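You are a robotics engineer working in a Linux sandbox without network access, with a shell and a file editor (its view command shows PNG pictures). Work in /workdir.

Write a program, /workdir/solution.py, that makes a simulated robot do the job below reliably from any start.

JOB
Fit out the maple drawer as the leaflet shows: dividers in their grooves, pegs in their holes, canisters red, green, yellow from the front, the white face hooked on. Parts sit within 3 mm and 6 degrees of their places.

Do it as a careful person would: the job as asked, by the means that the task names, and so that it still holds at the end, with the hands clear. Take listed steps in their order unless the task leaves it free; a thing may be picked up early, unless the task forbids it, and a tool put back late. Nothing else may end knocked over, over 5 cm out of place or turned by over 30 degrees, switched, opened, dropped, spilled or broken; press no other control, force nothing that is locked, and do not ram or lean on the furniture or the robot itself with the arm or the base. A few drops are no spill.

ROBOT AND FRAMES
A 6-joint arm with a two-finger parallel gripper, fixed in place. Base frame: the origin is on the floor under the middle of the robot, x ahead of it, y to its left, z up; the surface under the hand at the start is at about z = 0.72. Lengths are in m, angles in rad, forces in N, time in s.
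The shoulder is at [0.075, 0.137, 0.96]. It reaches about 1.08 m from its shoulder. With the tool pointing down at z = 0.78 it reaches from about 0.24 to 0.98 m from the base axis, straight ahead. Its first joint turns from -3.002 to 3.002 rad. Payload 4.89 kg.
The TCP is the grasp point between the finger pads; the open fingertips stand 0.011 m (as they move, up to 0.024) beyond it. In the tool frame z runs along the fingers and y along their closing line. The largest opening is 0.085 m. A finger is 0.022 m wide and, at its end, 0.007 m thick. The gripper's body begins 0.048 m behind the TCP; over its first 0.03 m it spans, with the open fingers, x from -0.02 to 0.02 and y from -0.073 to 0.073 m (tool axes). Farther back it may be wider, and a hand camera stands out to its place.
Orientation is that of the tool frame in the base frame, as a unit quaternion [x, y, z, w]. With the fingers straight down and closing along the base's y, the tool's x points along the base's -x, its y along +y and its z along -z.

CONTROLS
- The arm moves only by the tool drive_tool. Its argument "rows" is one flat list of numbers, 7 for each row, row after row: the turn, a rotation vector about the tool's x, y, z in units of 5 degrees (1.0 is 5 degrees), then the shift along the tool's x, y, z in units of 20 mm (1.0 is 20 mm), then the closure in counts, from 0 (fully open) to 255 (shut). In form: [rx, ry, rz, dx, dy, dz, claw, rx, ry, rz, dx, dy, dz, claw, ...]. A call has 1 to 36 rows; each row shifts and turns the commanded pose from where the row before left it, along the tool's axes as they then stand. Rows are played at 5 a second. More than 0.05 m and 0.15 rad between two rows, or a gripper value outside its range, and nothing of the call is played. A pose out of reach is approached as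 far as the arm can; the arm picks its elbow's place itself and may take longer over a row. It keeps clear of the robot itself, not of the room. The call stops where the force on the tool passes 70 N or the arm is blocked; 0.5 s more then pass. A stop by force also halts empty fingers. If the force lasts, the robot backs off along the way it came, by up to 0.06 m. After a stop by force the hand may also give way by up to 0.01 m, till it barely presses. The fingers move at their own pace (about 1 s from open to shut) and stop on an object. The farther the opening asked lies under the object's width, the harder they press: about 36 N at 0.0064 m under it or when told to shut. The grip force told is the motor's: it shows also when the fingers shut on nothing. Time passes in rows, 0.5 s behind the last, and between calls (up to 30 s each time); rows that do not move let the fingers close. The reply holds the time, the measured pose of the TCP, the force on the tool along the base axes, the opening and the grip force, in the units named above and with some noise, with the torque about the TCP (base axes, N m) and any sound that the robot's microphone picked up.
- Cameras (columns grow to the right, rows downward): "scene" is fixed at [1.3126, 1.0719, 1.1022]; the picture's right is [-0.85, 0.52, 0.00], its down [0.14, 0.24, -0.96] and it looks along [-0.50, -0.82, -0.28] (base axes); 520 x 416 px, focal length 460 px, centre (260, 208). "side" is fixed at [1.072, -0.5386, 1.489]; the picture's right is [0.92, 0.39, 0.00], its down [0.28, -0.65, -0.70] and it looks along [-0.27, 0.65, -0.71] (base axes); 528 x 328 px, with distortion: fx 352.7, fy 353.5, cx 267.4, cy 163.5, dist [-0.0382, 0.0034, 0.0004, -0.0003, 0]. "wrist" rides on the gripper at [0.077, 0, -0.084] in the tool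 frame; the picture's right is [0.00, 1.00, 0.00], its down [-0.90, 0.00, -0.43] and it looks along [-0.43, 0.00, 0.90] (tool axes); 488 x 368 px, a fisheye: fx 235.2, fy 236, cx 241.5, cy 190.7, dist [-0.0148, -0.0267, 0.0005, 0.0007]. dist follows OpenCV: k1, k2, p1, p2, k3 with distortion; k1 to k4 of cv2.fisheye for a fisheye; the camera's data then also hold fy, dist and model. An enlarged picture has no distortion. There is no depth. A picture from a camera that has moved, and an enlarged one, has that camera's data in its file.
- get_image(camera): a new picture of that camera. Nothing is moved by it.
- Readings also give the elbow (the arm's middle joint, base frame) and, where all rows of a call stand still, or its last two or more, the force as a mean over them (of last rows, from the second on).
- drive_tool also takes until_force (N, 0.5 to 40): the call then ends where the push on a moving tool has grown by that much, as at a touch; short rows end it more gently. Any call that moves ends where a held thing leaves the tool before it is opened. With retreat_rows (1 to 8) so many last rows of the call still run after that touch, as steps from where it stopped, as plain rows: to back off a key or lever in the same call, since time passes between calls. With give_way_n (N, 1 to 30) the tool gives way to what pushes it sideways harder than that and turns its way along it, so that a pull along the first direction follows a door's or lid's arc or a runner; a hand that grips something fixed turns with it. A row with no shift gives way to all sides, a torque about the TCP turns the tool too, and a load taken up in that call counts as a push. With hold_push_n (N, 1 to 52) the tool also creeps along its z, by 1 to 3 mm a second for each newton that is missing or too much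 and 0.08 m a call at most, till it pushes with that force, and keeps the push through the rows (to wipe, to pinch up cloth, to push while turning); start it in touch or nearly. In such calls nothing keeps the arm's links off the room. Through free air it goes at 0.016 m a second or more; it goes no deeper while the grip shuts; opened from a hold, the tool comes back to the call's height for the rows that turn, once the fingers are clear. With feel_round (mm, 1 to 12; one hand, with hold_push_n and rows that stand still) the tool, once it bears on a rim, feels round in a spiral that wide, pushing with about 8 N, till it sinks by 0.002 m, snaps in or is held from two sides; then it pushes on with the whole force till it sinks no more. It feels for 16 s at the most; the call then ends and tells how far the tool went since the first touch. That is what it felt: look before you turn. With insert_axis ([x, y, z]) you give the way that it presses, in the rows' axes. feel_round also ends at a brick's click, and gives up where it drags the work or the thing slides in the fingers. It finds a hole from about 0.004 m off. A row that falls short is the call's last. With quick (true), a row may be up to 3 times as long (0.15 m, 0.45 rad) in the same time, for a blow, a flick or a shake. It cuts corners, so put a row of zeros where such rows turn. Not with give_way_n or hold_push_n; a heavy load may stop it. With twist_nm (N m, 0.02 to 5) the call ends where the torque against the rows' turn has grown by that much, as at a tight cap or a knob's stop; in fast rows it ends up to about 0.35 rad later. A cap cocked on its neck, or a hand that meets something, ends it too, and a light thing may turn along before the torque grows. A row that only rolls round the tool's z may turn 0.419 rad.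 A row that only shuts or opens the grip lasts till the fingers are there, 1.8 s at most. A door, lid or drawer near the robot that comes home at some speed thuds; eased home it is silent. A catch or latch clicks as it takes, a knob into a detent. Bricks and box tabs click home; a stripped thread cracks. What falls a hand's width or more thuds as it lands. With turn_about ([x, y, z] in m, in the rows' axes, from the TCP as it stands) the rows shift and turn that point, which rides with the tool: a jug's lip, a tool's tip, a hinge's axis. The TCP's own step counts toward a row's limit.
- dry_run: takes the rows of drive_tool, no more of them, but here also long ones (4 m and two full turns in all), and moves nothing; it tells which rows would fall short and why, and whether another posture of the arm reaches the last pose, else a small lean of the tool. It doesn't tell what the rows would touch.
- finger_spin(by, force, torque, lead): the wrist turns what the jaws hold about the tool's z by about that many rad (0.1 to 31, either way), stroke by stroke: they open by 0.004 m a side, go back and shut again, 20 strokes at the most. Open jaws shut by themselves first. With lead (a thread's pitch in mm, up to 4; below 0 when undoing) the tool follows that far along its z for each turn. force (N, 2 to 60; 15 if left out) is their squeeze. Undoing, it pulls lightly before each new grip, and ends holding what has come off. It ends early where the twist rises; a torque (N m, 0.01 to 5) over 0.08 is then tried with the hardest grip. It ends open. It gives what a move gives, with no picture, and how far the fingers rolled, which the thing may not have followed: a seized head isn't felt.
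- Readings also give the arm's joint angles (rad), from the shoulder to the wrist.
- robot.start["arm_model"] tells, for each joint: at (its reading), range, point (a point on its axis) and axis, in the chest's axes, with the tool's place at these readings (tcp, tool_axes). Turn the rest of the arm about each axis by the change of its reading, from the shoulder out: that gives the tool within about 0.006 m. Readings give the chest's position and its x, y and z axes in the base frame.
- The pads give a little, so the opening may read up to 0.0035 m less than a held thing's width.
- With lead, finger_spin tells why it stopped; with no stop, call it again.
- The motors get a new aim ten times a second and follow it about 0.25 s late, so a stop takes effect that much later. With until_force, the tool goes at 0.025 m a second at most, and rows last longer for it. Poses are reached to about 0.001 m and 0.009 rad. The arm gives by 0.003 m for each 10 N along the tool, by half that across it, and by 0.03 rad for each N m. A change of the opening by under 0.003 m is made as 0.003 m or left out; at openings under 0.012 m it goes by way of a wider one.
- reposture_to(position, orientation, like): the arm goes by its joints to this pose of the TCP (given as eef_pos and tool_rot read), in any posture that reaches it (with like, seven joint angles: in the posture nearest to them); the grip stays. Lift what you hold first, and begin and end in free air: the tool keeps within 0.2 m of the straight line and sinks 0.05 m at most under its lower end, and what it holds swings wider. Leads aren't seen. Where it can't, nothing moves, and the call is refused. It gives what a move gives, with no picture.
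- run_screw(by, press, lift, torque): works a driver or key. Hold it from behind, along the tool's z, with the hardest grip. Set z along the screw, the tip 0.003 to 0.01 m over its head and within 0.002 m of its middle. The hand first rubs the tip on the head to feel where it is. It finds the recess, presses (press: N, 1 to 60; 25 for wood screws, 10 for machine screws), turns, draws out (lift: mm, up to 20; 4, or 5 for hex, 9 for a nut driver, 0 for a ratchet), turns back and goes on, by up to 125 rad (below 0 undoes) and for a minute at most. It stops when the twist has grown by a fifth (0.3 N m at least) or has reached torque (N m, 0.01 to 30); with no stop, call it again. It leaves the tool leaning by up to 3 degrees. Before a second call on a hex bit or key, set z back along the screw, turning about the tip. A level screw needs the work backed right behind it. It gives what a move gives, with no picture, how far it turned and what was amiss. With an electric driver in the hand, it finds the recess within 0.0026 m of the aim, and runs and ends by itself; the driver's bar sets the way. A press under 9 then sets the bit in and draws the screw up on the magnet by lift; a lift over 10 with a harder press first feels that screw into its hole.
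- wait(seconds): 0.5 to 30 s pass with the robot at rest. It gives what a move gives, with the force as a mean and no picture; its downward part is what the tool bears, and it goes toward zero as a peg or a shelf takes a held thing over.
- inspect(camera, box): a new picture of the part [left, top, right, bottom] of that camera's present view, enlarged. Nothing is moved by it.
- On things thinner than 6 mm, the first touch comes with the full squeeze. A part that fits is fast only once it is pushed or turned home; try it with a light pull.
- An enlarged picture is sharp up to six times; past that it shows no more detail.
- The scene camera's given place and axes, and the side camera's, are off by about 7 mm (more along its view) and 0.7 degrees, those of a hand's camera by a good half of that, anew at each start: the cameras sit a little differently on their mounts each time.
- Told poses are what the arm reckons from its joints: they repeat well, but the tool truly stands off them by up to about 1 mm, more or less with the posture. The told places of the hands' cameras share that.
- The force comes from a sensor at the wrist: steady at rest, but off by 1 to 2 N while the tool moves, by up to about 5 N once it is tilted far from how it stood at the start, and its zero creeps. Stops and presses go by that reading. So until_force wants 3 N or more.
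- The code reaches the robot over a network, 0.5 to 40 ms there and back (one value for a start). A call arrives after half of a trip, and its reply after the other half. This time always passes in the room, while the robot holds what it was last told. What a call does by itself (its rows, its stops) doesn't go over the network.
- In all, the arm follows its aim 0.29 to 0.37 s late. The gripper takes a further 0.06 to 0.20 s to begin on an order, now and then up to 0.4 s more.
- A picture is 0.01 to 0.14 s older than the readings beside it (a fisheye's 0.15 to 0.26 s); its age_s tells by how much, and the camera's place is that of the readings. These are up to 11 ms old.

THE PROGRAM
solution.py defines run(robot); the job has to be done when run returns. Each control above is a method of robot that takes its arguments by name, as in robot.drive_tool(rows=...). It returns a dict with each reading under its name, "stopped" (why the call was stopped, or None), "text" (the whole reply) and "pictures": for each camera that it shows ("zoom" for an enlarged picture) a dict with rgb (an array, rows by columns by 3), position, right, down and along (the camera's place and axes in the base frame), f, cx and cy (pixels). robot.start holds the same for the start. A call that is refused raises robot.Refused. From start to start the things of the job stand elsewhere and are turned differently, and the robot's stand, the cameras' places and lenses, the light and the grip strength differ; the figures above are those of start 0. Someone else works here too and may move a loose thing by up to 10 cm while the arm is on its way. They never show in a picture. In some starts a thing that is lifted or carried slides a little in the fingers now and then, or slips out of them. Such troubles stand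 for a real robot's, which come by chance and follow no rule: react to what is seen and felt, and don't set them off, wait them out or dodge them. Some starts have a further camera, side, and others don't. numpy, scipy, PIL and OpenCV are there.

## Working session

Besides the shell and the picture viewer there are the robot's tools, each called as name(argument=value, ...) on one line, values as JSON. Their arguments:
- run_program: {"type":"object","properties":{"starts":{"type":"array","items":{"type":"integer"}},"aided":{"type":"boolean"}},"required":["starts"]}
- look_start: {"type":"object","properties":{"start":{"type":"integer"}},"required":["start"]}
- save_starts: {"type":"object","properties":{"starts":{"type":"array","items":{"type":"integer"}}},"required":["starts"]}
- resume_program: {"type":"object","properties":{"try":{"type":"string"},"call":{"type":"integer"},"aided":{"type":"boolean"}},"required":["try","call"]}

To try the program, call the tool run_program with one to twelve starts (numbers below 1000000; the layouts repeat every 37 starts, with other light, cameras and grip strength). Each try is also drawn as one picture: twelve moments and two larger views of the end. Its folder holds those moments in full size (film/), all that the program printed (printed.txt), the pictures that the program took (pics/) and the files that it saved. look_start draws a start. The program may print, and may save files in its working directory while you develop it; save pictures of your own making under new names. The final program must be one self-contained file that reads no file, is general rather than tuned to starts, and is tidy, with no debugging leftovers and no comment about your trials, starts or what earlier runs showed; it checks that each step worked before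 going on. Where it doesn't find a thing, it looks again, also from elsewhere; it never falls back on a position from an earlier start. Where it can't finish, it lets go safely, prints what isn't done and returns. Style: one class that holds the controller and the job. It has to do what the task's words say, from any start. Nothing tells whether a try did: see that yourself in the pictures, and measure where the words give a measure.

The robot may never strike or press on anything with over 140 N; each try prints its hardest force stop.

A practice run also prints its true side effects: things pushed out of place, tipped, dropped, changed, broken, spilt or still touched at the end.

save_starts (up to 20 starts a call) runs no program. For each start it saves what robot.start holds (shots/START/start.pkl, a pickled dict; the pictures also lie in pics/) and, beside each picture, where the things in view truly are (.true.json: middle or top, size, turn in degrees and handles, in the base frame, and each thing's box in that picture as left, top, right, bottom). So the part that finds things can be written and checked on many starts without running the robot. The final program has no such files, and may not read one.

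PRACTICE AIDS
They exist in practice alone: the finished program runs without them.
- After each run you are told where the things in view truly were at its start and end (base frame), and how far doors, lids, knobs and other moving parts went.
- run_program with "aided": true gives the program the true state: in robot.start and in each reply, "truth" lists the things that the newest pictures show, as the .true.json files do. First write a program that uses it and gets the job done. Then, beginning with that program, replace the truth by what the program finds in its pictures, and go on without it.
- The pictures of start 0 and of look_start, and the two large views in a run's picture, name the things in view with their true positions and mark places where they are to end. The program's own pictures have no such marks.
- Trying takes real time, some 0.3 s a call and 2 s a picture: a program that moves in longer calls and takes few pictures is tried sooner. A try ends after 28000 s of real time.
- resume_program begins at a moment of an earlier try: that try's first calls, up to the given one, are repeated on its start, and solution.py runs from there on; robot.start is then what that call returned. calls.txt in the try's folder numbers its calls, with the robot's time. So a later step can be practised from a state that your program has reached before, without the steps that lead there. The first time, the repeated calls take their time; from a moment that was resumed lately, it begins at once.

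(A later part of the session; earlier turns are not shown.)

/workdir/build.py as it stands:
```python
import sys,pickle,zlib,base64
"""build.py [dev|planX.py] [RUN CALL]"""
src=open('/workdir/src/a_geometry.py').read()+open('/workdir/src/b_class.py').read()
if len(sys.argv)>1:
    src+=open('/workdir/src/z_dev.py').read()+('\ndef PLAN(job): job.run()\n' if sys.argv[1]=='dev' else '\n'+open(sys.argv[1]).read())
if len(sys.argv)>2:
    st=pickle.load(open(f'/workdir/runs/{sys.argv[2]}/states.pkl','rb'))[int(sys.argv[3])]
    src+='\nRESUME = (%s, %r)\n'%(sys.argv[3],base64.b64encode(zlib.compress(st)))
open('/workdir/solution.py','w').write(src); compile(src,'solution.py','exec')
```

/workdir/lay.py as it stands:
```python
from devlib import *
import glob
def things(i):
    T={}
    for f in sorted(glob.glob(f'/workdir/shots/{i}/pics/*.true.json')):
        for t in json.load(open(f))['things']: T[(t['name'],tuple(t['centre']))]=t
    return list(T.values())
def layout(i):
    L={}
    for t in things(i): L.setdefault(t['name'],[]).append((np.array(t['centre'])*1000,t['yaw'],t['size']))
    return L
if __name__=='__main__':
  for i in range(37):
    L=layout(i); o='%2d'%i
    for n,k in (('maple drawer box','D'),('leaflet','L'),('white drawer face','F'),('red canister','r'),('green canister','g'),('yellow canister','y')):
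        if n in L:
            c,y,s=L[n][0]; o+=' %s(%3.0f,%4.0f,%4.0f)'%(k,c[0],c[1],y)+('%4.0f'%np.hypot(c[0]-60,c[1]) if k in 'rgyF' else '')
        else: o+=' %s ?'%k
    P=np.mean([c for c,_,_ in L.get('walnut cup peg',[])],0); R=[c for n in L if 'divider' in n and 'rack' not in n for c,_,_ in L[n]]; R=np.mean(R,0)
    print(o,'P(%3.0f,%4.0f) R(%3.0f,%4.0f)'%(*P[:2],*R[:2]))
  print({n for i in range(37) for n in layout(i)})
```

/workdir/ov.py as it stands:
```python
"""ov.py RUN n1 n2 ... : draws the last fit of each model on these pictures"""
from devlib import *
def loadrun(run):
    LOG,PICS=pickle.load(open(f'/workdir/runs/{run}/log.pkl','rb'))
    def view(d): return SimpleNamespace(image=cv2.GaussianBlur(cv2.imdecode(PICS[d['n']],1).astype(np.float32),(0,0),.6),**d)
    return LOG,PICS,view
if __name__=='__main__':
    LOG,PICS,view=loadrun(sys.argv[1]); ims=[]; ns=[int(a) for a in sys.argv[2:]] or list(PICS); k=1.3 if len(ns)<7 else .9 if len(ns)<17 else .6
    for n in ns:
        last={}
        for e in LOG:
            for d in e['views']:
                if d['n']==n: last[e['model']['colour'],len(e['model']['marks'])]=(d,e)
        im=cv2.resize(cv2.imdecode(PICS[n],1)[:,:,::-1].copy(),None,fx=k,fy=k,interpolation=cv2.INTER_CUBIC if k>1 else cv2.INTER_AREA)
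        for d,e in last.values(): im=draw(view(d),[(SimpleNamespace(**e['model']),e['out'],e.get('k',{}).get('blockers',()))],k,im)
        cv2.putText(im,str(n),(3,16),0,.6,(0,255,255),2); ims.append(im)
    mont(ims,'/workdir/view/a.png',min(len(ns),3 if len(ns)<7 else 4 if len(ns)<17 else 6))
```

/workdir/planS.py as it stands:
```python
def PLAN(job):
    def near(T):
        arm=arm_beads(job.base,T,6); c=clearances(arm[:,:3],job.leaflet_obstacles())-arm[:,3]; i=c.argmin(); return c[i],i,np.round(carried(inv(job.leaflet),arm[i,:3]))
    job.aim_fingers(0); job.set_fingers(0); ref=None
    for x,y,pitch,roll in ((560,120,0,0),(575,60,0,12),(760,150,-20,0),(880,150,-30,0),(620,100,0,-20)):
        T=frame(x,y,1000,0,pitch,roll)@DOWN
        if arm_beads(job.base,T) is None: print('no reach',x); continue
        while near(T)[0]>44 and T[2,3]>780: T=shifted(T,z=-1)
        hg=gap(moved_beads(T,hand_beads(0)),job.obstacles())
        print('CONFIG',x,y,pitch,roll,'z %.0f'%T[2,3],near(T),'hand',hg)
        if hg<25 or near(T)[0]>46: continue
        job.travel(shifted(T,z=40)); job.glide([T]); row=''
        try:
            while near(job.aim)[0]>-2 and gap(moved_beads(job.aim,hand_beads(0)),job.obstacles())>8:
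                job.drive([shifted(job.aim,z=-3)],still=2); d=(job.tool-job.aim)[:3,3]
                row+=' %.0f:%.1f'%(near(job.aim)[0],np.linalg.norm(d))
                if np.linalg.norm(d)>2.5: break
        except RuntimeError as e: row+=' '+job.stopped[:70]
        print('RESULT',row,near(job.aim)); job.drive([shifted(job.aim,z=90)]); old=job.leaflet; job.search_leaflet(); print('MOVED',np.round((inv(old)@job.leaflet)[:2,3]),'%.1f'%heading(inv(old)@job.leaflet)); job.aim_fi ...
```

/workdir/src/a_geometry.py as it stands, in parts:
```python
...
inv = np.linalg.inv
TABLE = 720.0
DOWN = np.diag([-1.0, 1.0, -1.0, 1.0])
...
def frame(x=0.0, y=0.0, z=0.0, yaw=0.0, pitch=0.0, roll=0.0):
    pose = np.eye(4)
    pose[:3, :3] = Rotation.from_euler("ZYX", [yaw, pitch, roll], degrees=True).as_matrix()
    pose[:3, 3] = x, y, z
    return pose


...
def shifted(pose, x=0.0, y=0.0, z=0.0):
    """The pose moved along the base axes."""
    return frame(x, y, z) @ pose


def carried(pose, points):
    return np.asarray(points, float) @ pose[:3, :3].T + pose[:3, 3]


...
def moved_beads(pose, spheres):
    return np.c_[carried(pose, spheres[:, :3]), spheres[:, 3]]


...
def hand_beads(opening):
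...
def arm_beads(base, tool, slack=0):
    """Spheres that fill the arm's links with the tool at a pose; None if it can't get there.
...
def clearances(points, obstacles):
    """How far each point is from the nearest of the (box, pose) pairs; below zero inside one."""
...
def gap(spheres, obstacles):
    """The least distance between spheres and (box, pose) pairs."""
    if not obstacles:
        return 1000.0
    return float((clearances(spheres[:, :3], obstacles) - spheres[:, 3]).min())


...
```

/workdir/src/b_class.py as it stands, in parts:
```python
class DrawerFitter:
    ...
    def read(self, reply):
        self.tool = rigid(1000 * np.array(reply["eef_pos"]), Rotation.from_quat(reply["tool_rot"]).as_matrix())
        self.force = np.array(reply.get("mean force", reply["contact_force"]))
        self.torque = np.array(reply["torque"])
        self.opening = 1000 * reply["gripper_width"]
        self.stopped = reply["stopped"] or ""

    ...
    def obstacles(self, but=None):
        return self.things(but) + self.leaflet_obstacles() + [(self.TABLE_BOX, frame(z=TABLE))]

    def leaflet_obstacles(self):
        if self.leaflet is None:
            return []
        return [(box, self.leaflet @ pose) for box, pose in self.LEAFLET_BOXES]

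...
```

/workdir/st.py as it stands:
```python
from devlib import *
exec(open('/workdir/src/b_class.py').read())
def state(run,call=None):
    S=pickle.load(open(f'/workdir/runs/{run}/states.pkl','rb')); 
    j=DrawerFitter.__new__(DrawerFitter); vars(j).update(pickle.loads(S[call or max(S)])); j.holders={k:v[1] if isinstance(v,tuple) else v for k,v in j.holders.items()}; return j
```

```bash
cd /workdir && export OMP_NUM_THREADS=1 OPENBLAS_NUM_THREADS=1 && cat > t50.py <<'E'
from st import *
job=state('034_start60',283); rnd=np.random.default_rng(1)
def near(T):
    arm=arm_beads(job.base,T,0)
    if arm is None: return -99,-1,np.zeros(3)
    c=clearances(arm[:,:3],job.leaflet_obstacles())-arm[:,3]; i=c.argmin(); return c[i],i,np.round(carried(inv(job.leaflet),arm[i,:3]))
best={}; H=hand_beads(0); O=job.obstacles()
for _ in range(30000):
    v=(rnd.uniform(600,1000),rnd.uniform(-250,450),rnd.uniform(745,860),0,rnd.uniform(-50,25),rnd.uniform(-45,45)); T=frame(*v)@DOWN
    g,i,p=near(T)
    if -3<g<3 and p[0]<-20 and abs(p[1])<150:
        hg=min(gap(moved_beads(shifted(T,z=z),H),O) for z in (0,50))
        if hg>15 and near(shifted(T,z=50))[0]>36 and hg>best.get(i,(0,))[0]: best[i]=(round(hg),[round(a) for a in v],p)
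for i in sorted(best): print(i,best[i])
E
python3 t50.py
```

```text
38 (26, [665, 164, 835, 0, -19, 21], array([-31., -76., 299.]))
39 (20, [648, -96, 836, 0, -15, -17], array([ -54., -129.,  306.]))
45 (38, [658, 107, 853, 0, -23, -4], array([-41., 111., 305.]))
```

```bash
cd /workdir && export OMP_NUM_THREADS=1 OPENBLAS_NUM_THREADS=1 && sed -i 's/range(30000)/range(120000)/; s/hg>15/hg>4/; s/abs(p\[1\])<150/abs(p[1])<175/; s/rnd.uniform(-50,25),rnd.uniform(-45,45)/rnd.uniform(-60,25),rnd.uniform(-60,60)/; s/rnd.uniform(600,1000),rnd.uniform(-250,450),rnd.uniform(745,860)/rnd.uniform(600,1100),rnd.uniform(-350,600),rnd.uniform(745,880)/' t50.py && python3 t50.py
```

```text
38 (70, [717, -136, 866, 0, -26, -25], array([ -24., -168.,  291.]))
39 (7, [600, -226, 866, 0, 1, -38], array([ -55., -169.,  308.]))
41 (6, [636, 39, 828, 0, -16, 28], array([ -61., -117.,  307.]))
44 (8, [642, 38, 880, 0, -35, 8], array([-79.,  18., 301.]))
45 (47, [685, 136, 870, 0, -29, -9], array([-25., 150., 298.]))
```

```bash
cd /workdir && export OMP_NUM_THREADS=1 OPENBLAS_NUM_THREADS=1 && python3 - <<'E'
s=open('planS.py').read()
s=s.replace("for x,y,pitch,roll in ((560,120,0,0),(575,60,0,12),(760,150,-20,0),(880,150,-30,0),(620,100,0,-20)):","for x,y,pitch,roll in ((658,107,-23,-4),(665,164,-19,21),(648,-96,-15,-17),(717,-136,-26,-25)):").replace("hg<25","hg<12")
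open('planS.py','w').write(s)
E
python3 build.py planS.py 034_start60 283; python3 - <<'E'
import sys; sys.path.insert(0,'/workdir')
from st import *
from ov import loadrun
import re
LOG,PICS,view=loadrun('020_start16'); V={d['n']:d for e in LOG for d in e['views']}
print([l for l in open('runs/020_start16/dev.txt') if l.startswith('  drawer')])
j=state('034_start60',283)
import lay; L=lay.layout(16); print(L.get('leaflet'))
n=max(k for k in V if k<273); T=V[n]['tool'].copy(); print(n,T[:3,3],T[:3,2]); T[:3,3]=(940,594.5,812)
c,y,_=L['leaflet'][0]; j.leaflet=frame(c[0],c[1],TABLE,y-90); arm=arm_beads(j.base,T,8); c=clearances(arm[:,:3],j.leaflet_obstacles())-arm[:,3]; i=c.argmin(); print(c[i],i,len(c),carried(inv(j.leaflet),arm[i,:3]),arm[i,3])
E
```

```text
['  drawer (815.03 179.93 719.76|-0.08 -0.01 -0.01) lens (4.77 -3.69 -1.08|-0.00 0.11 0.20) leaflet (506.02 184.03 720.41|8.65 0.00 0.00) mount (76.26 0.48 -84.36|90.02 -0.06 -25.50)\n']
[(array([506., 181., 853.]), 99.0, [0.42, 0.193, 0.265])]
271 [922.39 580.21 813.82] [ 0.72  0.25 -0.65]
-48.38209458944996 20 51 [-67.99  32.23 249.2 ] 60.0
```

resume_program(try="034_start60", call=283)

```text
start 60: the program ran to its end; ended at 618 s after 97 calls; force stops 0; side effects: none; picture: runs/044_start60/film.png
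truly, at the start (base frame, m): long notched divider middle [0.881, -0.199, 0.748], turned 91.0 degrees; long plain divider middle [0.88, -0.159, 0.748], turned 91.0 degrees; long plain divider middle [0.882, -0.239, 0.748], turned 91.0 degrees; short notched divider middle [0.884, -0.319, 0.748], turned 91.0 degrees; short notched divider middle [0.883, -0.279, 0.748], turned 91.0 degrees; walnut cup peg middle [0.734, -0.28, 0.759], turned 94.0 degrees; walnut cup peg middle [0.686, -0.283, 0.759], turned 94.0 degrees; walnut cup peg middle [0.73, -0.226, 0.759], turned 94.0 degrees; walnut cup peg middle [0.683, -0.229, 0.759], turned 94.0 degrees; walnut cup peg middle [0.727, -0.171, 0.759], turned 94.0 degrees; walnut cup peg middle [0.679, -0.174, 0.759], turned 94.0 degrees; red canister middle [0.804, 0.486, 0.754], turned 130.0 degrees; green canister middle [0.704, 0.492, 0.754], turned 98.0 degrees; yellow canister middle [0.911, 0.473, 0.754], turned 69.0 degrees; white drawer face middle [0.776, 0.343, 0.771], turned -168.0 degrees; leaflet middle [0.502, 0.018, 0.853], turned 97.0 degrees
truly, at the end (base frame, m): long notched divider middle [0.816, -0.012, 0.75], turned 90.0 degrees; long plain divider middle [0.815, 0.054, 0.75], turned 90.0 degrees; long plain divider middle [0.816, 0.117, 0.75], turned 90.0 degrees; short notched divider middle [0.85, -0.012, 0.75], turned 180.0 degrees; short notched divider middle [0.782, -0.013, 0.75], turned 180.0 degrees; walnut cup peg middle [0.734, -0.28, 0.759], turned 94.0 degrees; walnut cup peg middle [0.815, 0.149, 0.763], turned 123.0 degrees; walnut cup peg middle [0.73, -0.226, 0.759], turned 94.0 degrees; walnut cup peg middle [0.877, 0.203, 0.763], turned 120.0 degrees; walnut cup peg middle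 [0.689, -0.072, 0.728], turned -159.0 degrees; walnut cup peg middle [0.878, 0.149, 0.763], turned 121.0 degrees; red canister middle [0.804, 0.486, 0.754], turned 130.0 degrees; green canister middle [0.704, 0.492, 0.754], turned 98.0 degrees; yellow canister middle [0.911, 0.473, 0.754], turned 69.0 degrees; white drawer face middle [0.776, 0.343, 0.771], turned -168.0 degrees
CONFIG 648 -96 -15 -17 z 882 (np.float64(43.98790109001165), np.int64(38), array([ -41., -149.,  350.])) hand RESULT  41:0.7 38:0.6 35:0.6 32:0.7 29:0.9 26:0.9 23:0.9 20:0.8 18:0.8 15:1.1 12:2.2 9:3.3 (np.float64(8.84915MOVED [-1.  1.] -0.1
CONFIG 717 -136 -26 -25 z 907 (np.float64(43.41547505852746), np.int64(38), array([   2., -165.,  329.])) handRESULT  41:0.9 39:0.9 37:0.8 35:1.1 33:0.8 31:0.9 29:1.0 27:0.8 25:0.9 24:0.9 22:1.2 21:0.9 19:1.0 18:0.9 16:1MOVED [-10.  -4.] -2.6

END t618 real 147 done xxxxxxxx-------
```

```bash
cd /workdir && d=$(ls -d runs/*_start60 | tail -1); grep "CONFIG\|RESULT\|MOVED\|reach\|Error" $d/dev.txt
```

```text
CONFIG 658 107 -23 -4 z 897 (np.float64(43.46791265165197), np.int64(45), array([-40., 112., 350.])) hand 61.045077793123426
RESULT  41:0.4 38:0.4 35:0.1 32:0.3 29:0.4 26:0.5 23:0.4 20:0.4 17:0.5 14:0.7 11:0.6 9:0.7 6:1.5 3:2.4 0:3.5 (np.float64(0.12794862561609932), np.int64(45), array([-40., 112., 305.]))
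MOVED [-1.  1.] -0.2
CONFIG 665 164 -19 21 z 887 (np.float64(43.70112872155849), np.int64(45), array([-20.,  72., 344.])) hand 69.98349505136052
RESULT  41:0.5 38:0.4 35:0.7 33:0.6 30:0.5 28:0.2 25:0.1 22:1.0 20:1.2 17:1.0 15:0.9 13:1.8 10:2.3 8:1.1 5:0.8 3:0.8 0:0.8 -2:0.8 (np.float64(-2.0939256657743286), np.int64(38), array([-30., -78., 296.]))
MOVED [-16.  -6.] -3.3
CONFIG 648 -96 -15 -17 z 882 (np.float64(43.98790109001165), np.int64(38), array([ -41., -149.,  350.])) hand 59.681141089986426
RESULT  41:0.7 38:0.6 35:0.6 32:0.7 29:0.9 26:0.9 23:0.9 20:0.8 18:0.8 15:1.1 12:2.2 9:3.3 (np.float64(8.849153212409924), np.int64(38), array([ -41., -149.,  314.]))
MOVED [-1.  1.] -0.1
CONFIG 717 -136 -26 -25 z 907 (np.float64(43.41547505852746), np.int64(38), array([   2., -165.,  329.])) hand 100.55214524916254
RESULT  41:0.9 39:0.9 37:0.8 35:1.1 33:0.8 31:0.9 29:1.0 27:0.8 25:0.9 24:0.9 22:1.2 21:0.9 19:1.0 18:0.9 16:1.1 15:1.0 13:1.1 12:1.1 10:1.0 9:1.0 7:1.2 5:1.5 4:1.2 2:1.3 1:1.3 -1:1.3 -2:1.3 (np.float64(-2.111784903631502), np.int64(38), array([   2., -165.,  248.]))
MOVED [-10.  -4.] -2.6
```

```bash
cd /workdir && grep -n "def arm_beads" -A45 src/a_geometry.py src/b_class.py | head -120
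```

```text
src/a_geometry.py:662:def arm_beads(base, tool, slack=0):
src/a_geometry.py-663-    """Spheres that fill the arm's links with the tool at a pose; None if it can't get there.
src/a_geometry.py-664-
src/a_geometry.py-665-    slack is taken off the margins that are kept from full stretch (mm) and from the roll's stop (degrees).
src/a_geometry.py-666-    """
src/a_geometry.py-667-    upper, fore, offset, up = 425.0, 392.0, 133.5, np.array([0.0, 0.0, 1.0])
src/a_geometry.py-668-    wrist = tool[:3, 3] - 242 * tool[:3, 2] - base
src/a_geometry.py-669-    radius = np.hypot(*wrist[:2])
src/a_geometry.py-670-    if radius < offset + 40:
src/a_geometry.py-671-        return None
src/a_geometry.py-672-    swing = np.arctan2(wrist[1], wrist[0]) - np.arcsin(offset / radius)
src/a_geometry.py-673-    ahead, left = np.array([np.cos(swing), np.sin(swing), 0]), np.array([-np.sin(swing), np.cos(swing), 0])
src/a_geometry.py-674-    link = np.cross(tool[:3, 2], left)
src/a_geometry.py-675-    if np.linalg.norm(link) < 0.3:
src/a_geometry.py-676-        return None
src/a_geometry.py-677-    link /= np.linalg.norm(link)
src/a_geometry.py-678-    end = wrist - 100 * link - offset * left
src/a_geometry.py-679-    span = np.linalg.norm(end)
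src/a_geometry.py-680-    if not 160 < span < upper + fore - 3 + slack or link @ tool[:3, 0] > np.cos(np.radians(10 - slack)):
src/a_geometry.py-681-        return None
src/a_geometry.py-682-    bend = np.arccos(min((upper ** 2 + span ** 2 - fore ** 2) / (2 * upper * span), 1.0))
src/a_geometry.py-683-    rise = np.arctan2(end[2], end @ ahead) + bend
src/a_geometry.py-684-    elbow = upper * (np.cos(rise) * ahead + np.sin(rise) * up)
src/a_geometry.py-685-    rods = [(138 * left, elbow + 138 * left, 52), (elbow + 150 * left, elbow, 60), (elbow, end, 42),
src/a_geometry.py-686-            (end - 15 * left, end + offset * left, 45), (end + offset * left - 24 * link, wrist, 45)]
src/a_geometry.py-687-    return np.concatenate([beads(base + start, base + stop, size) for start, stop, size in rods])
src/a_geometry.py-688-
src/a_geometry.py-689-
src/a_geometry.py-690-def clearances(points, obstacles):
src/a_geometry.py-691-    """How far each point is from the nearest of the (box, pose) pairs; below zero inside one."""
src/a_geometry.py-692-    boxes, poses = (np.array(column, float) for column in zip(*obstacles))
src/a_geometry.py-693-    local = (points - poses[:, None, :3, 3]) @ poses[:, :3, :3]
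src/a_geometry.py-694-    x, y, z = np.moveaxis(np.maximum(boxes[:, :1] - local, local - boxes[:, 1:]), -1, 0)
src/a_geometry.py-695-    outside = np.sqrt(np.maximum(x, 0) ** 2 + np.maximum(y, 0) ** 2 + np.maximum(z, 0) ** 2)
src/a_geometry.py-696-    return (outside + np.minimum(np.maximum(np.maximum(x, y), z), 0)).min(0)
src/a_geometry.py-697-
src/a_geometry.py-698-
src/a_geometry.py-699-def gap(spheres, obstacles):
src/a_geometry.py-700-    """The least distance between spheres and (box, pose) pairs."""
src/a_geometry.py-701-    if not obstacles:
src/a_geometry.py-702-        return 1000.0
src/a_geometry.py-703-    return float((clearances(spheres[:, :3], obstacles) - spheres[:, 3]).min())
src/a_geometry.py-704-
src/a_geometry.py-705-
src/a_geometry.py-706-def backed_off(tools, checks):
src/a_geometry.py-707-    """Draws tools back along their fingers till they pass the checks, each of spheres against (box, pose) pairs.
```

```bash
cd /workdir && grep -n "arm_beads\|arm_gap\|def room\|def within_reach\|def leaflet_grip\|def choose" src/*.py
```

```text
src/a_geometry.py:662:def arm_beads(base, tool, slack=0):
src/b_class.py:180:    def room(self, tool, hand, obstacles, slack=0):
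src/b_class.py:182:        arm = arm_beads(self.base, tool, slack)
src/b_class.py:196:    def within_reach(self, pose):
src/b_class.py:199:            arm = arm_beads(self.base, self.drawn_in(pose, distance))
src/b_class.py:210:        slack = 1 + sum(arm_beads(self.base, start, less) is None for less in range(6))
src/b_class.py:240:        if arm_beads(self.base, goal, slack=1) is None:
src/b_class.py:715:    def choose(self, part, grips, rest=None):
src/b_class.py:737:            option.cost += max(0, 35 - gap(arm_beads(self.base, tool), self.leaflet_obstacles())) / 2
src/b_class.py:809:        reachable = arm_beads(self.base, shifted(self.aim, z=part.lift)) is not None
src/b_class.py:999:    def leaflet_grip(self, path):
src/b_class.py:1004:            arms = [(arm_beads(self.base, step @ grip @ frame(z=-back)), step) for step in steps for back in (0, 60)]
```

```bash
cd /workdir && sed -n 1,470p src/b_class.py
```

```text
class DrawerFitter:
    """The robot's controller and the job."""

    LEAFLET_BOXES = ((((-2, -210, 0), (3, 210, 303)), frame(94, 0, 0, pitch=-30.4)),
                     (((-96, -170, 0), (60, 170, 4)), frame()),
                     (((-96, -115, 0), (-20, 115, 170)), frame()))
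    DRAWER_BOXES = (((-112, -162, 0), (-100, 162, RIM)), ((100, -162, 0), (112, 162, RIM)),
                    ((-112, -162, 0), (112, -150, RIM)), ((-112, 150, 0), (112, 162, RIM)),
                    ((-100, -150, 0), (100, 42, FLOOR)), ((-100, 42, 0), (100, 150, BOARD)))
    HOLDER_BOXES = {"divider": (((-52, -96, 0), (52, 96, 6)),
                                ((-52, -96, 0), (-39, 96, 20)), ((39, -96, 0), (52, 96, 20))),
                    "peg": (((-40, -78, 0), (40, 78, 16)),),
                    "face": (((-120, -30, -6), (120, 36, 20)),)}
    TABLE_BOX = ((-2000, -2000, -100), (2000, 2000, 0))

    def __init__(self, robot):
        self.robot = robot
        start = robot.start
        self.read(start)
        self.claw = 0.0
        chest = rigid(1000 * np.array(start["chest position"]), np.array(start["chest axes"]).T)
        arm = start["arm_model"]
        self.base = carried(chest, 1000 * np.array(arm["point"][0]))
        self.fisheye = start["pictures"]["wrist"]
        tool = rigid(self.tool[:3, 3], chest[:3, :3] @ np.array(arm["tool_axes"]).T)
        self.mount = inv(tool) @ self.camera_pose(self.fisheye)
        self.aim, self.readings = tool, 1
        self.lens, self.clarity = np.eye(4), 0.58
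        self.drawer = self.leaflet = self.leaflet_home = None
        self.drawer_model, self.leaflet_model = drawer_shape(), leaflet_shape()
        self.holders = {}
        self.held = self.grasp = self.rest = None
        self.skews, self.ground = [], []
        self.random, self.setbacks = np.random.default_rng(0), 0
        self.bumps, self.just_bumped = 0, False
        self.list_parts()

    def list_parts(self):
        """The parts in the leaflet's order.

        A part's place is its pose in the drawer, its slot the one in its holder,
        and its ledge one in which it can stand on the drawer's rim. Its twins are
        the turns that leave it the same, and its trail the poses it was last known in.
        """
        def part(name, kind, model, size, place, slot=None, ledge=None):
            body = ((-size[0] / 2, -size[1] / 2, 0), (size[0] / 2, size[1] / 2, size[2]))
            twins = [frame(yaw=yaw) for yaw in range(0, 360, {"peg": 30, "face": 360}.get(kind, 180))]
            if not len(model.telltales):
                twins += [twin @ frame(z=size[2], roll=180) for twin in twins]
            return SimpleNamespace(name=name, kind=kind, model=model, size=size, body=body, twins=twins, place=place,
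                                   slot=slot, ledge=ledge, lift=20 if kind == "canister" else 35,
                                   pose=None, trail=[], fell=False, done=False)

        def divider(name, model, place, slot):
            length = np.ptp(model.cloud[:, 0])
            ledge = frame(0, -156, RIM) if length > 200 else frame(-106, -85, RIM, 90)
            return part(name, "divider", model, (length, 8, 45), place, frame(0, 80 - 40 * slot, 6), ledge)

        notched = divider_shape(207, [(x, 45) for x in SHORT_GROOVES])
        plain, short, peg = divider_shape(207, []), divider_shape(122, [(0, 0)]), peg_shape()
        self.dividers = [
            divider("long notched divider", notched, frame(0, LONG_GROOVES[0], FLOOR), 1),
            divider("first plain divider", plain, frame(0, LONG_GROOVES[1], FLOOR), 0),
            divider("second plain divider", plain, frame(0, LONG_GROOVES[2], FLOOR), 2),
            divider("back short divider", short, frame(SHORT_GROOVES[0], -92.45, FLOOR, 90), 3),
            divider("front short divider", short, frame(SHORT_GROOVES[1], -92.45, FLOOR, 90), 4)]
        slots = [frame(x, y, 5.2) for x, y in product((-24, 24), (55, 0, -55))]
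        self.pegs = [part(f"peg {number}", "peg", peg, (16, 16, 66), frame(x, y, BOARD - 11), slot)
                     for number, ((x, y), slot) in enumerate(zip(HOLES[::-1], slots), 1)]
        self.canisters = [part(f"{colour} canister", "canister", canister_shape(colour), (64, 52, 68),
                               frame(x, sum(LONG_GROOVES[1:]) / 2, FLOOR))
                          for colour, x in CANISTER_PLACES.items()]
        self.face = part("white face", "face", face_shape(), (340, 18, 90), frame(121.3, 0, 2.5, -90),
                         ledge=frame(34, 0, RIM, -90))
        self.parts = self.dividers + self.pegs + self.canisters + [self.face]

    # ---------------------------------------------------------------- moving

    def read(self, reply):
        self.tool = rigid(1000 * np.array(reply["eef_pos"]), Rotation.from_quat(reply["tool_rot"]).as_matrix())
        self.force = np.array(reply.get("mean force", reply["contact_force"]))
        self.torque = np.array(reply["torque"])
        self.opening = 1000 * reply["gripper_width"]
        self.stopped = reply["stopped"] or ""

    def play(self, rows, **options):
        """Plays rows. Tells whether they ran to their end, and raises at a bump or if the held thing is gone."""
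        for first in range(0, len(rows), 36):
            flat = [float(value) for row in rows[first:first + 36] for value in row]
            try:
                self.read(self.robot.drive_tool(rows=flat, **options))
            except self.robot.Refused as refusal:
                self.stopped = f"refused: {refusal}"
            if self.stopped:
                self.aim, self.readings = self.tool, 0
            bumped = any(words in self.stopped for words in ("was blocked", "passed its limit"))
            self.bumps, self.just_bumped = self.bumps + bumped, self.just_bumped or bumped
            if self.held and ("left the tool" in self.stopped or self.opening < 4):
                part = self.held
                part.trail.append(self.pose_of(part))
                self.held = part.pose = None
                raise RuntimeError(f"the {part.name} slipped out of the fingers")
            if bumped:
                raise RuntimeError("the arm bumped into something")
            if self.stopped:
                return False
        return True

    def drive(self, poses, pace=42.0, still=0, **options):
        """Moves through the poses in straight lines, by at most pace mm a row."""
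        rows = []
        for pose in poses:
            distance, angle = apart(self.aim, pose)
            for step in between(self.aim, pose, max(1, int(np.ceil(max(distance / pace, angle / 7.5))))):
                change, self.aim = inv(self.aim) @ step, step
                turn = Rotation.from_matrix(change[:3, :3]).as_rotvec(degrees=True)
                rows.append([*turn / 5, *change[:3, 3] / 20, self.claw])
        return self.play(rows + [[0] * 6 + [self.claw]] * still, **options)

    def glide(self, poses, pace=42.0):
        """Moves to a pose in free air, where the readings tell what pose the arm is aiming at."""
        if not self.drive(poses, pace, still=2):
            raise RuntimeError(f"the arm was stopped on its way ({self.stopped})")
        distance, angle = apart(self.aim, self.tool)
        self.readings = 1 if distance > 2 or angle > 1 else min(self.readings + 1, 5)
        self.aim = between(self.aim, self.tool, self.readings)[0]

    def press(self, force, rows, *poses):
        """Pushes along the fingers with that force: on the way through the poses, and then for so many rows."""
        if self.drive(poses, pace=2.5, still=rows, hold_push_n=force):
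            self.aim = self.aim @ frame(z=(inv(self.aim) @ self.tool)[2, 3] + 0.45 * force)

    def aim_fingers(self, opening):
        self.claw = float(np.clip((85.3 - opening) / 0.335, 0, 255))

    def aimed_opening(self):
        return max(85.3 - 0.335 * self.claw, 0.0)

    def set_fingers(self, opening):
        self.aim_fingers(opening)
        self.play([[0] * 6 + [self.claw]])

    def things(self, but=None):
        """What is known to stand on the table besides the leaflet, as (box, pose)."""
        return self.loose_things(but) + self.fixtures()

    def loose_things(self, but):
        return [(part.body, part.pose) for part in self.parts
                if part.pose is not None and part is not self.held and part is not but]

    def fixtures(self):
        found = [(box, pose) for kind, pose in self.holders.items() for box in self.HOLDER_BOXES[kind]]
        return found + [(box, self.drawer) for box in self.DRAWER_BOXES if self.drawer is not None]

    def obstacles(self, but=None):
        return self.things(but) + self.leaflet_obstacles() + [(self.TABLE_BOX, frame(z=TABLE))]

    def leaflet_obstacles(self):
        if self.leaflet is None:
            return []
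        return [(box, self.leaflet @ pose) for box, pose in self.LEAFLET_BOXES]

    def load(self):
        return moved_beads(inv(self.grasp), box_beads(self.held.body))

    def sag(self):
        """How far the held part may have sunk by sliding or turning in the fingers."""
        if self.held in self.dividers[3:]:
            return 90.0
        return min(22 + 2.2 * abs(self.grasp[0, 3]) * (self.held.kind == "divider"), 70.0)

    def hand(self):
        """The hand and what it holds, as spheres in the tool frame."""
        if self.held:
            return np.r_[hand_beads(self.opening + 4), self.load()]
        return np.r_[hand_beads(self.aimed_opening()), hand_beads(self.opening)]

    def room(self, tool, hand, obstacles, slack=0):
        """How much room the hand and the arm have at a pose, in mm; far below zero out of reach."""
        arm = arm_beads(self.base, tool, slack)
        if arm is None:
            return -1000.0
        low = arm[arm[:, 2] - arm[:, 3] < TABLE + 140] + (0, 0, 0, 12)
        return min(gap(arm, self.leaflet_obstacles()) - 8, gap(np.r_[moved_beads(tool, hand), low], obstacles))

    def bearing(self, pose):
        return float(np.degrees(np.arctan2(*(pose[:3, 3] - self.base)[1::-1])))

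    def drawn_in(self, pose, distance):
        """The pose, moved toward the robot."""
        inward = self.base[:2] - pose[:2, 3]
        return shifted(pose, *distance * inward / np.linalg.norm(inward))

    def within_reach(self, pose):
        """The pose, drawn toward the robot as far as the arm needs it."""
        for distance in range(0, 400, 10):
            arm = arm_beads(self.base, self.drawn_in(pose, distance))
            if arm is not None and gap(arm, self.leaflet_obstacles()) > 25:
                return self.drawn_in(pose, distance)
        return pose

    def clear_check(self, start, goal):
        """A test of whether poses lead on from each other with room to spare, or as much as start and goal have.

        With sag, there must also be room for the held thing to sink that far in the fingers.
        """
        hand, obstacles, load = self.hand(), self.obstacles(), self.held and self.load()
        slack = 1 + sum(arm_beads(self.base, start, less) is None for less in range(6))
        room = partial(self.room, hand=hand, obstacles=obstacles, slack=slack)
        needed = max(min(11.0, room(start), room(goal)) - 1, -5.0)
        at_first = min(needed, room(start) - 1)

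        def is_clear(poses, sag=0):
            for one, other in zip(poses, poses[1:]):
                distance, angle = apart(one, other)
                for step in [one] + between(one, other, int(max(distance / 12, angle / 4)) + 1):
                    under_way = sag and min(np.hypot(*(step - end)[:2, 3]) for end in (start, goal)) > 15
                    if under_way and gap(moved_beads(shifted(step, z=-sag), load), obstacles) < 0:
                        return False
                    if room(step) < (at_first if np.linalg.norm((step - start)[:3, 3]) < 25 else needed):
                        return False
            return True

        return is_clear

    def route(self, start, goal):
        """Poses that lead from start to goal, clear of everything; None if none are found."""
        def raised(pose, height):
            return self.within_reach(shifted(pose, z=max(height - pose[2, 3], 0)))

        def options():
            yield [goal]
            lowest = min(start[2, 3], goal[2, 3])
            for height in lowest + np.array([25, 45, 60, 70, 80, 90, 100, 115, 145, 190, 280]):
                first, last = raised(start, height), raised(goal, height)
                yield from ([first, goal], [last, goal], [first, last, goal])

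        if arm_beads(self.base, goal, slack=1) is None:
            return None
        is_clear, sags = self.clear_check(start, goal), (self.sag(), 0) if self.held else (0,)
        path = next((poses for sag in sags for poses in options() if is_clear([start] + poses, sag)), None)
        return path or self.detour(start, goal, is_clear)

    def detour(self, start, goal, is_clear):
        """A way round that is found by growing paths from both ends, in steps drawn at random."""
        trees, random = ([[start]], [[goal]]), self.random
        for count in range(700):
            grown, other = trees[count % 2], trees[1 - count % 2]
            path = grown[int(len(grown) * np.sqrt(random.random()))]
            via = shifted(path[-1], *random.normal((0, 0, 0.8), 0.6) * random.uniform(10, 70))
            upright = frame(*via[:3, 3], yaw=self.bearing(via) + random.uniform(-110, 110)) @ DOWN
            via = between(via, upright, random.integers(1, 7))[0] @ frame(yaw=random.normal(0, 15))
            if via[2, 3] > TABLE + 520 or not is_clear([via, path[-1]]):
                continue
            grown.append(path + [via])
            nearest = min(other, key=lambda poses: np.dot(apart(poses[-1], via), (1, 3)))
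            if is_clear([via, nearest[-1]]):
                poses = (grown[-1] + nearest[::-1])[::1 - 2 * (count % 2)]
                return self.shortened(poses, is_clear)[1:]
        return None

    def shortened(self, poses, is_clear):
        """The path without the poses that it doesn't need."""
        if len(poses) < 3:
            return poses
        onward = next((k for k in range(len(poses) - 1, 1, -1) if is_clear([poses[0], poses[k]])), 1)
        return poses[:1] + self.shortened(poses[onward:], is_clear)

    def rise(self, height, pace=42.0):
        """Goes up by that much where there is room, drawing in a little if the arm needs it."""
        is_clear = self.clear_check(self.aim, self.aim)
        poses = (self.drawn_in(shifted(self.aim, z=height * share), height * share * inward)
                 for share in (1, 0.5) for inward in (0, 0.25, 0.5, 1))
        self.glide([next((pose for pose in poses if is_clear([self.aim, pose])), self.aim)], pace)

    def travel(self, goal, by_way_of=()):
        shutting = not self.held and self.opening > self.aimed_opening() + 5
        if shutting and self.room(goal, self.hand(), self.obstacles()) < 11:
            self.set_fingers(self.aimed_opening())
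        stops = [self.aim, *by_way_of, goal]
        legs = [self.route(one, other) for one, other in zip(stops, stops[1:])]
        path = sum(legs, []) if all(legs) else self.route(self.aim, goal)
        if path is None:
            raise RuntimeError("there is no clear way for the arm")
        self.glide(path)

    # --------------------------------------------------------------- looking

    @staticmethod
    def camera_pose(picture):
        axes = np.column_stack([picture["right"], picture["down"], picture["along"]])
        return rigid(1000 * np.array(picture["position"]), axes)

    def look(self, points):
        """An enlarged picture from the wrist that takes in these points."""
        eye = self.fisheye
        centre, size = np.array([eye["cx"], eye["cy"]]), np.array(eye["rgb"].shape[1::-1])
        angles = np.linspace(1e-6, 1.4, 300)
        radii = eye["f"] * angles * (1 + eye["dist"][0] * angles ** 2 + eye["dist"][1] * angles ** 4)

        def bent(flat, source, target):
            length = np.linalg.norm(flat, axis=1, keepdims=True) + 1e-9
            return flat / length * np.interp(length, source, target)

        seen = carried(inv(self.tool @ self.mount @ self.lens), points)
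        flat = np.clip(seen[:, :2] / np.maximum(seen[:, 2:], 10), -1.5, 1.5)
        low, high = flat.min(0), flat.max(0)
        wanted = bent(np.array(corners((low, high))), np.tan(angles), radii) + centre
        first, last = np.sort(wanted, 0)[1:3]
        for margin in range(0, 200, 3):
            box = np.array([np.clip(first - margin, 0, size - 24), np.clip(last + margin, 24, size)]).round()
            shown = bent(np.array(corners(box)) - centre, radii, np.tan(angles))
            middle, half = (shown.min(0) + shown.max(0)) / 2, np.ptp(shown, axis=0).max() / 2
            if (box[1] - box[0] >= 24).all() and (middle - half <= low).all() and (middle + half >= high).all():
                break
        picture = self.robot.inspect(camera="wrist", box=[int(side) for side in box.ravel()])["pictures"]["zoom"]
        told = self.camera_pose(picture)
        self.tool = told @ inv(self.mount)
        return SimpleNamespace(
            image=cv2.GaussianBlur(picture["rgb"].astype(np.float32), (0, 0), 0.6), focal=picture["f"],
            centre=np.array([picture["cx"], picture["cy"]]) - 0.5, told=told, camera=told @ self.lens,
            tool=self.tool, opening=self.opening + (5 if self.held and self.held.kind != "peg" else 0))

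    def look_round(self, pose, x, y, z):
        """A picture of a box that stands on this pose."""
        return self.look(carried(pose, corners(((-x, -y, 0), (x, y, z)))))

    def look_at(self, part, pose, margin):
        return self.look(carried(pose, corners(np.add(part.body, [[-margin], [margin]]))))

    def viewpoint(self, target, distance, yaw, tilt):
        """The tool's pose that has the camera at that distance from a point, and the fingers out of the way."""
        eye = self.mount[:3, 3] + distance * np.array([-np.sin(0.22), 0, np.cos(0.22)])
        turned = frame(yaw=yaw, pitch=-tilt) @ DOWN
        return shifted(turned, *(np.asarray(target) - carried(turned, eye)))

    def view_from(self, target, distance, yaw=0.0, tilt=0.0):
        if not self.held:
            self.aim_fingers(85)
        self.travel(self.within_reach(self.viewpoint(target, distance, yaw, tilt)))

    def views_round(self, target, distance, look):
        """The pictures that look takes from the left of a point, from above it, from before it and from its right."""
        self.aim_fingers(85)
        hand, obstacles = self.hand(), self.obstacles()
        pivot, views = frame(*target, yaw=self.bearing(frame(*target))), []
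        for yaw, tilt in ((65, 14), (-10, -16), (-10, 14), (-85, 14)):
            poses = (pivot @ frame(pitch=-lean) @ self.viewpoint((0, 0, 0), distance + back, yaw, tilt)
                     for back in (0, 50, 120) for lean in (0, -6, 6, -12, 12, -18, 18, 24, 30))
            paths = (self.route(self.aim, pose) for pose in poses if self.room(pose, hand, obstacles) > 25)
            path = next(filter(None, islice(paths, 4)), None)
            if path:
                self.glide(path)
                views.append(look())
        if len(views) < 2:
            raise RuntimeError("the camera can't be brought there")
        return views

    def blockers(self, seen):
        """What may hide parts of the thing that is looked at."""
        found = []
        for part in self.parts:
            if part is not seen and (part.done or part is self.held or part is self.face and part.pose is not None):
                boxes = [part.body, *part.model.boxes]
                found.append((np.array(boxes) + [[-1.5], [1.5]], self.pose_of(part)))
        return found if seen is None else found + [(self.drawer_model.boxes, self.drawer)]

    def pose_of(self, part):
        return self.tool @ inv(self.grasp) if part is self.held else part.pose

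    # ------------------------------------------------------------- the survey

    def survey(self):
        """Finds the drawer and the leaflet, and with the drawer, how the camera sits on the wrist."""
        self.drive([shifted(self.aim, z=max(0, TABLE + 460 - self.aim[2, 3]))])
        for x, y in ((640, 150), (640, -150), (560, 400), (480, 100)):
            self.travel(frame(x, y, TABLE + 540, pitch=12) @ DOWN)
            below = frame(x + 110, y, TABLE)
            view = self.look_round(below, 300, 330, 0)
            score, pose = scan(view, self.drawer_model, below, 240, 180)[0]
            found = fit([view], self.drawer_model, pose, (10, 10, 10, 0.5, 0.5, 2), reaches=(6, 4, 2, 1))
            if found.quality > 0.65:
                break
        else:
            raise RuntimeError("the drawer was not found")
        self.drawer = frame(*pose[:2, 3], TABLE, heading(found.pose))
        views = [self.look_round(self.drawer, 130, 180, RIM)]
        self.leaflet = self.drawer @ frame(-330, -10)
        overview = self.look_at_leaflet()
        self.find_leaflet(overview)
        middle, ahead = carried(self.drawer, (0, 0, RIM)), heading(self.drawer)
        for distance, yaw, tilt in ((250, 80, -6), (230, 0, -14), (250, -80, -6)):
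            self.view_from(middle, distance, ahead + yaw, tilt)
            views.append(self.look_round(self.drawer, 116, 166, RIM))
        self.calibrate(views)
        overview.camera = overview.told @ self.lens
        if not self.find_leaflet(overview):
            self.search_leaflet()
        self.ground += [carried(self.leaflet, (-60, 0, 0)), *carried(self.drawer, corners(self.DRAWER_BOXES[1]))]
        for part in (self.face, self.pegs[0], self.dividers[0]):
            self.locate(part)
        self.leaflet_home = self.leaflet

    def calibrate(self, views):
        marks, seen = np.array(corners(((-100, -150, BOARD), (100, 150, RIM)))), []
        for view in views:
            pose = scan(view, self.drawer_model, self.drawer, 25, 3, count=1)[0][1]
            found = fit([view], self.drawer_model, pose, (8, 8, 8, 1, 1, 1), reaches=(8, 5, 3, 1.5, 0.7))
            if found.quality > 0.6:
                seen.append((view, carried(inv(view.camera) @ found.pose, marks)))
        if len(seen) < 3:
            raise RuntimeError("the drawer was not seen clearly")

        def misses(values):
            drawer = carried(self.drawer @ frame(*values[:2], yaw=values[2]), marks)
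            errors = [carried(view.told @ twist(values[3:]), points) - drawer for view, points in seen]
            return np.r_[np.ravel(errors), values[3:] / np.repeat([4, 0.007], 3)]

        values = least_squares(misses, np.zeros(9), x_scale=[1] * 6 + [0.002] * 3).x
        for view in views:
            view.camera = view.told @ twist(values[3:])
        found = fit([view for view, _ in seen], self.drawer_model, self.drawer @ frame(*values[:2], yaw=values[2]),
                    (3, 3, 0.3, 0.03, 0.03, 0.5), reaches=(2, 1, 0.5, 0.5), lens_spread=(2, 2, 2, 0.2, 0.2, 0.2))
        if found.quality < 0.6:
            raise RuntimeError("the views of the drawer don't agree")
        self.drawer, self.lens = found.pose, twist(values[3:]) @ found.lens

    def track_drawer(self):
        """Notes where the drawer shows from here: it is loose, and gives way to a push."""
        view = self.look(carried(self.tool, corners(((0, -115, 60), (150, 115, 60)))))
        found = fit([view], self.drawer_model, self.drawer, (2, 2, 0, 0, 0, 0.4), reaches=(3, 1.5, 0.7, 0.5),
                    blockers=self.blockers(None))
        if found.quality < self.clarity:
            before = self.drawer
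            self.search_drawer()
            if apart(before, self.drawer)[0] < 2:
                self.clarity = found.quality - 0.08
            raise RuntimeError("the drawer had to be looked for again")
        self.note_drawer(found.pose)

    def search_drawer(self):
        def judge(view, found):
            fits = [fit([view], self.drawer_model, pose, (5, 5, 0, 0, 0, 2), reaches=(4, 2, 1, 0.5),
                        blockers=self.blockers(None)) for _, pose in found]
            best = max(fits, key=lambda item: item.quality)
            return best.pose if best.quality > 0.55 else None

        self.rise(60)
        pose = self.search(self.drawer_model, self.drawer, 130, 45, judge)
        if pose is None:
            raise RuntimeError("the drawer was not found")
        self.note_drawer(pose)

    def note_drawer(self, pose):
        for part in self.parts:
            if part.done:
                part.pose = pose @ inv(self.drawer) @ part.pose
        self.drawer = pose

    def look_at_leaflet(self):
        outline = corners(((-150, -320, 0), (130, 320, 0))) + corners(((-110, -320, 265), (0, 320, 265)))
        return self.look(carried(self.leaflet, outline))

    def find_leaflet(self, view):
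        """Tells whether the leaflet shows clearly in this picture, and notes its likeliest pose."""
        options, spread = [], (10, 10, 0.3, 0.05, 0.05, 3)
        for _, pose in scan(view, self.leaflet_model, self.leaflet, 150, 25):
            pose = fit([view], self.leaflet_model, pose, spread, reaches=(8, 4)).pose
```

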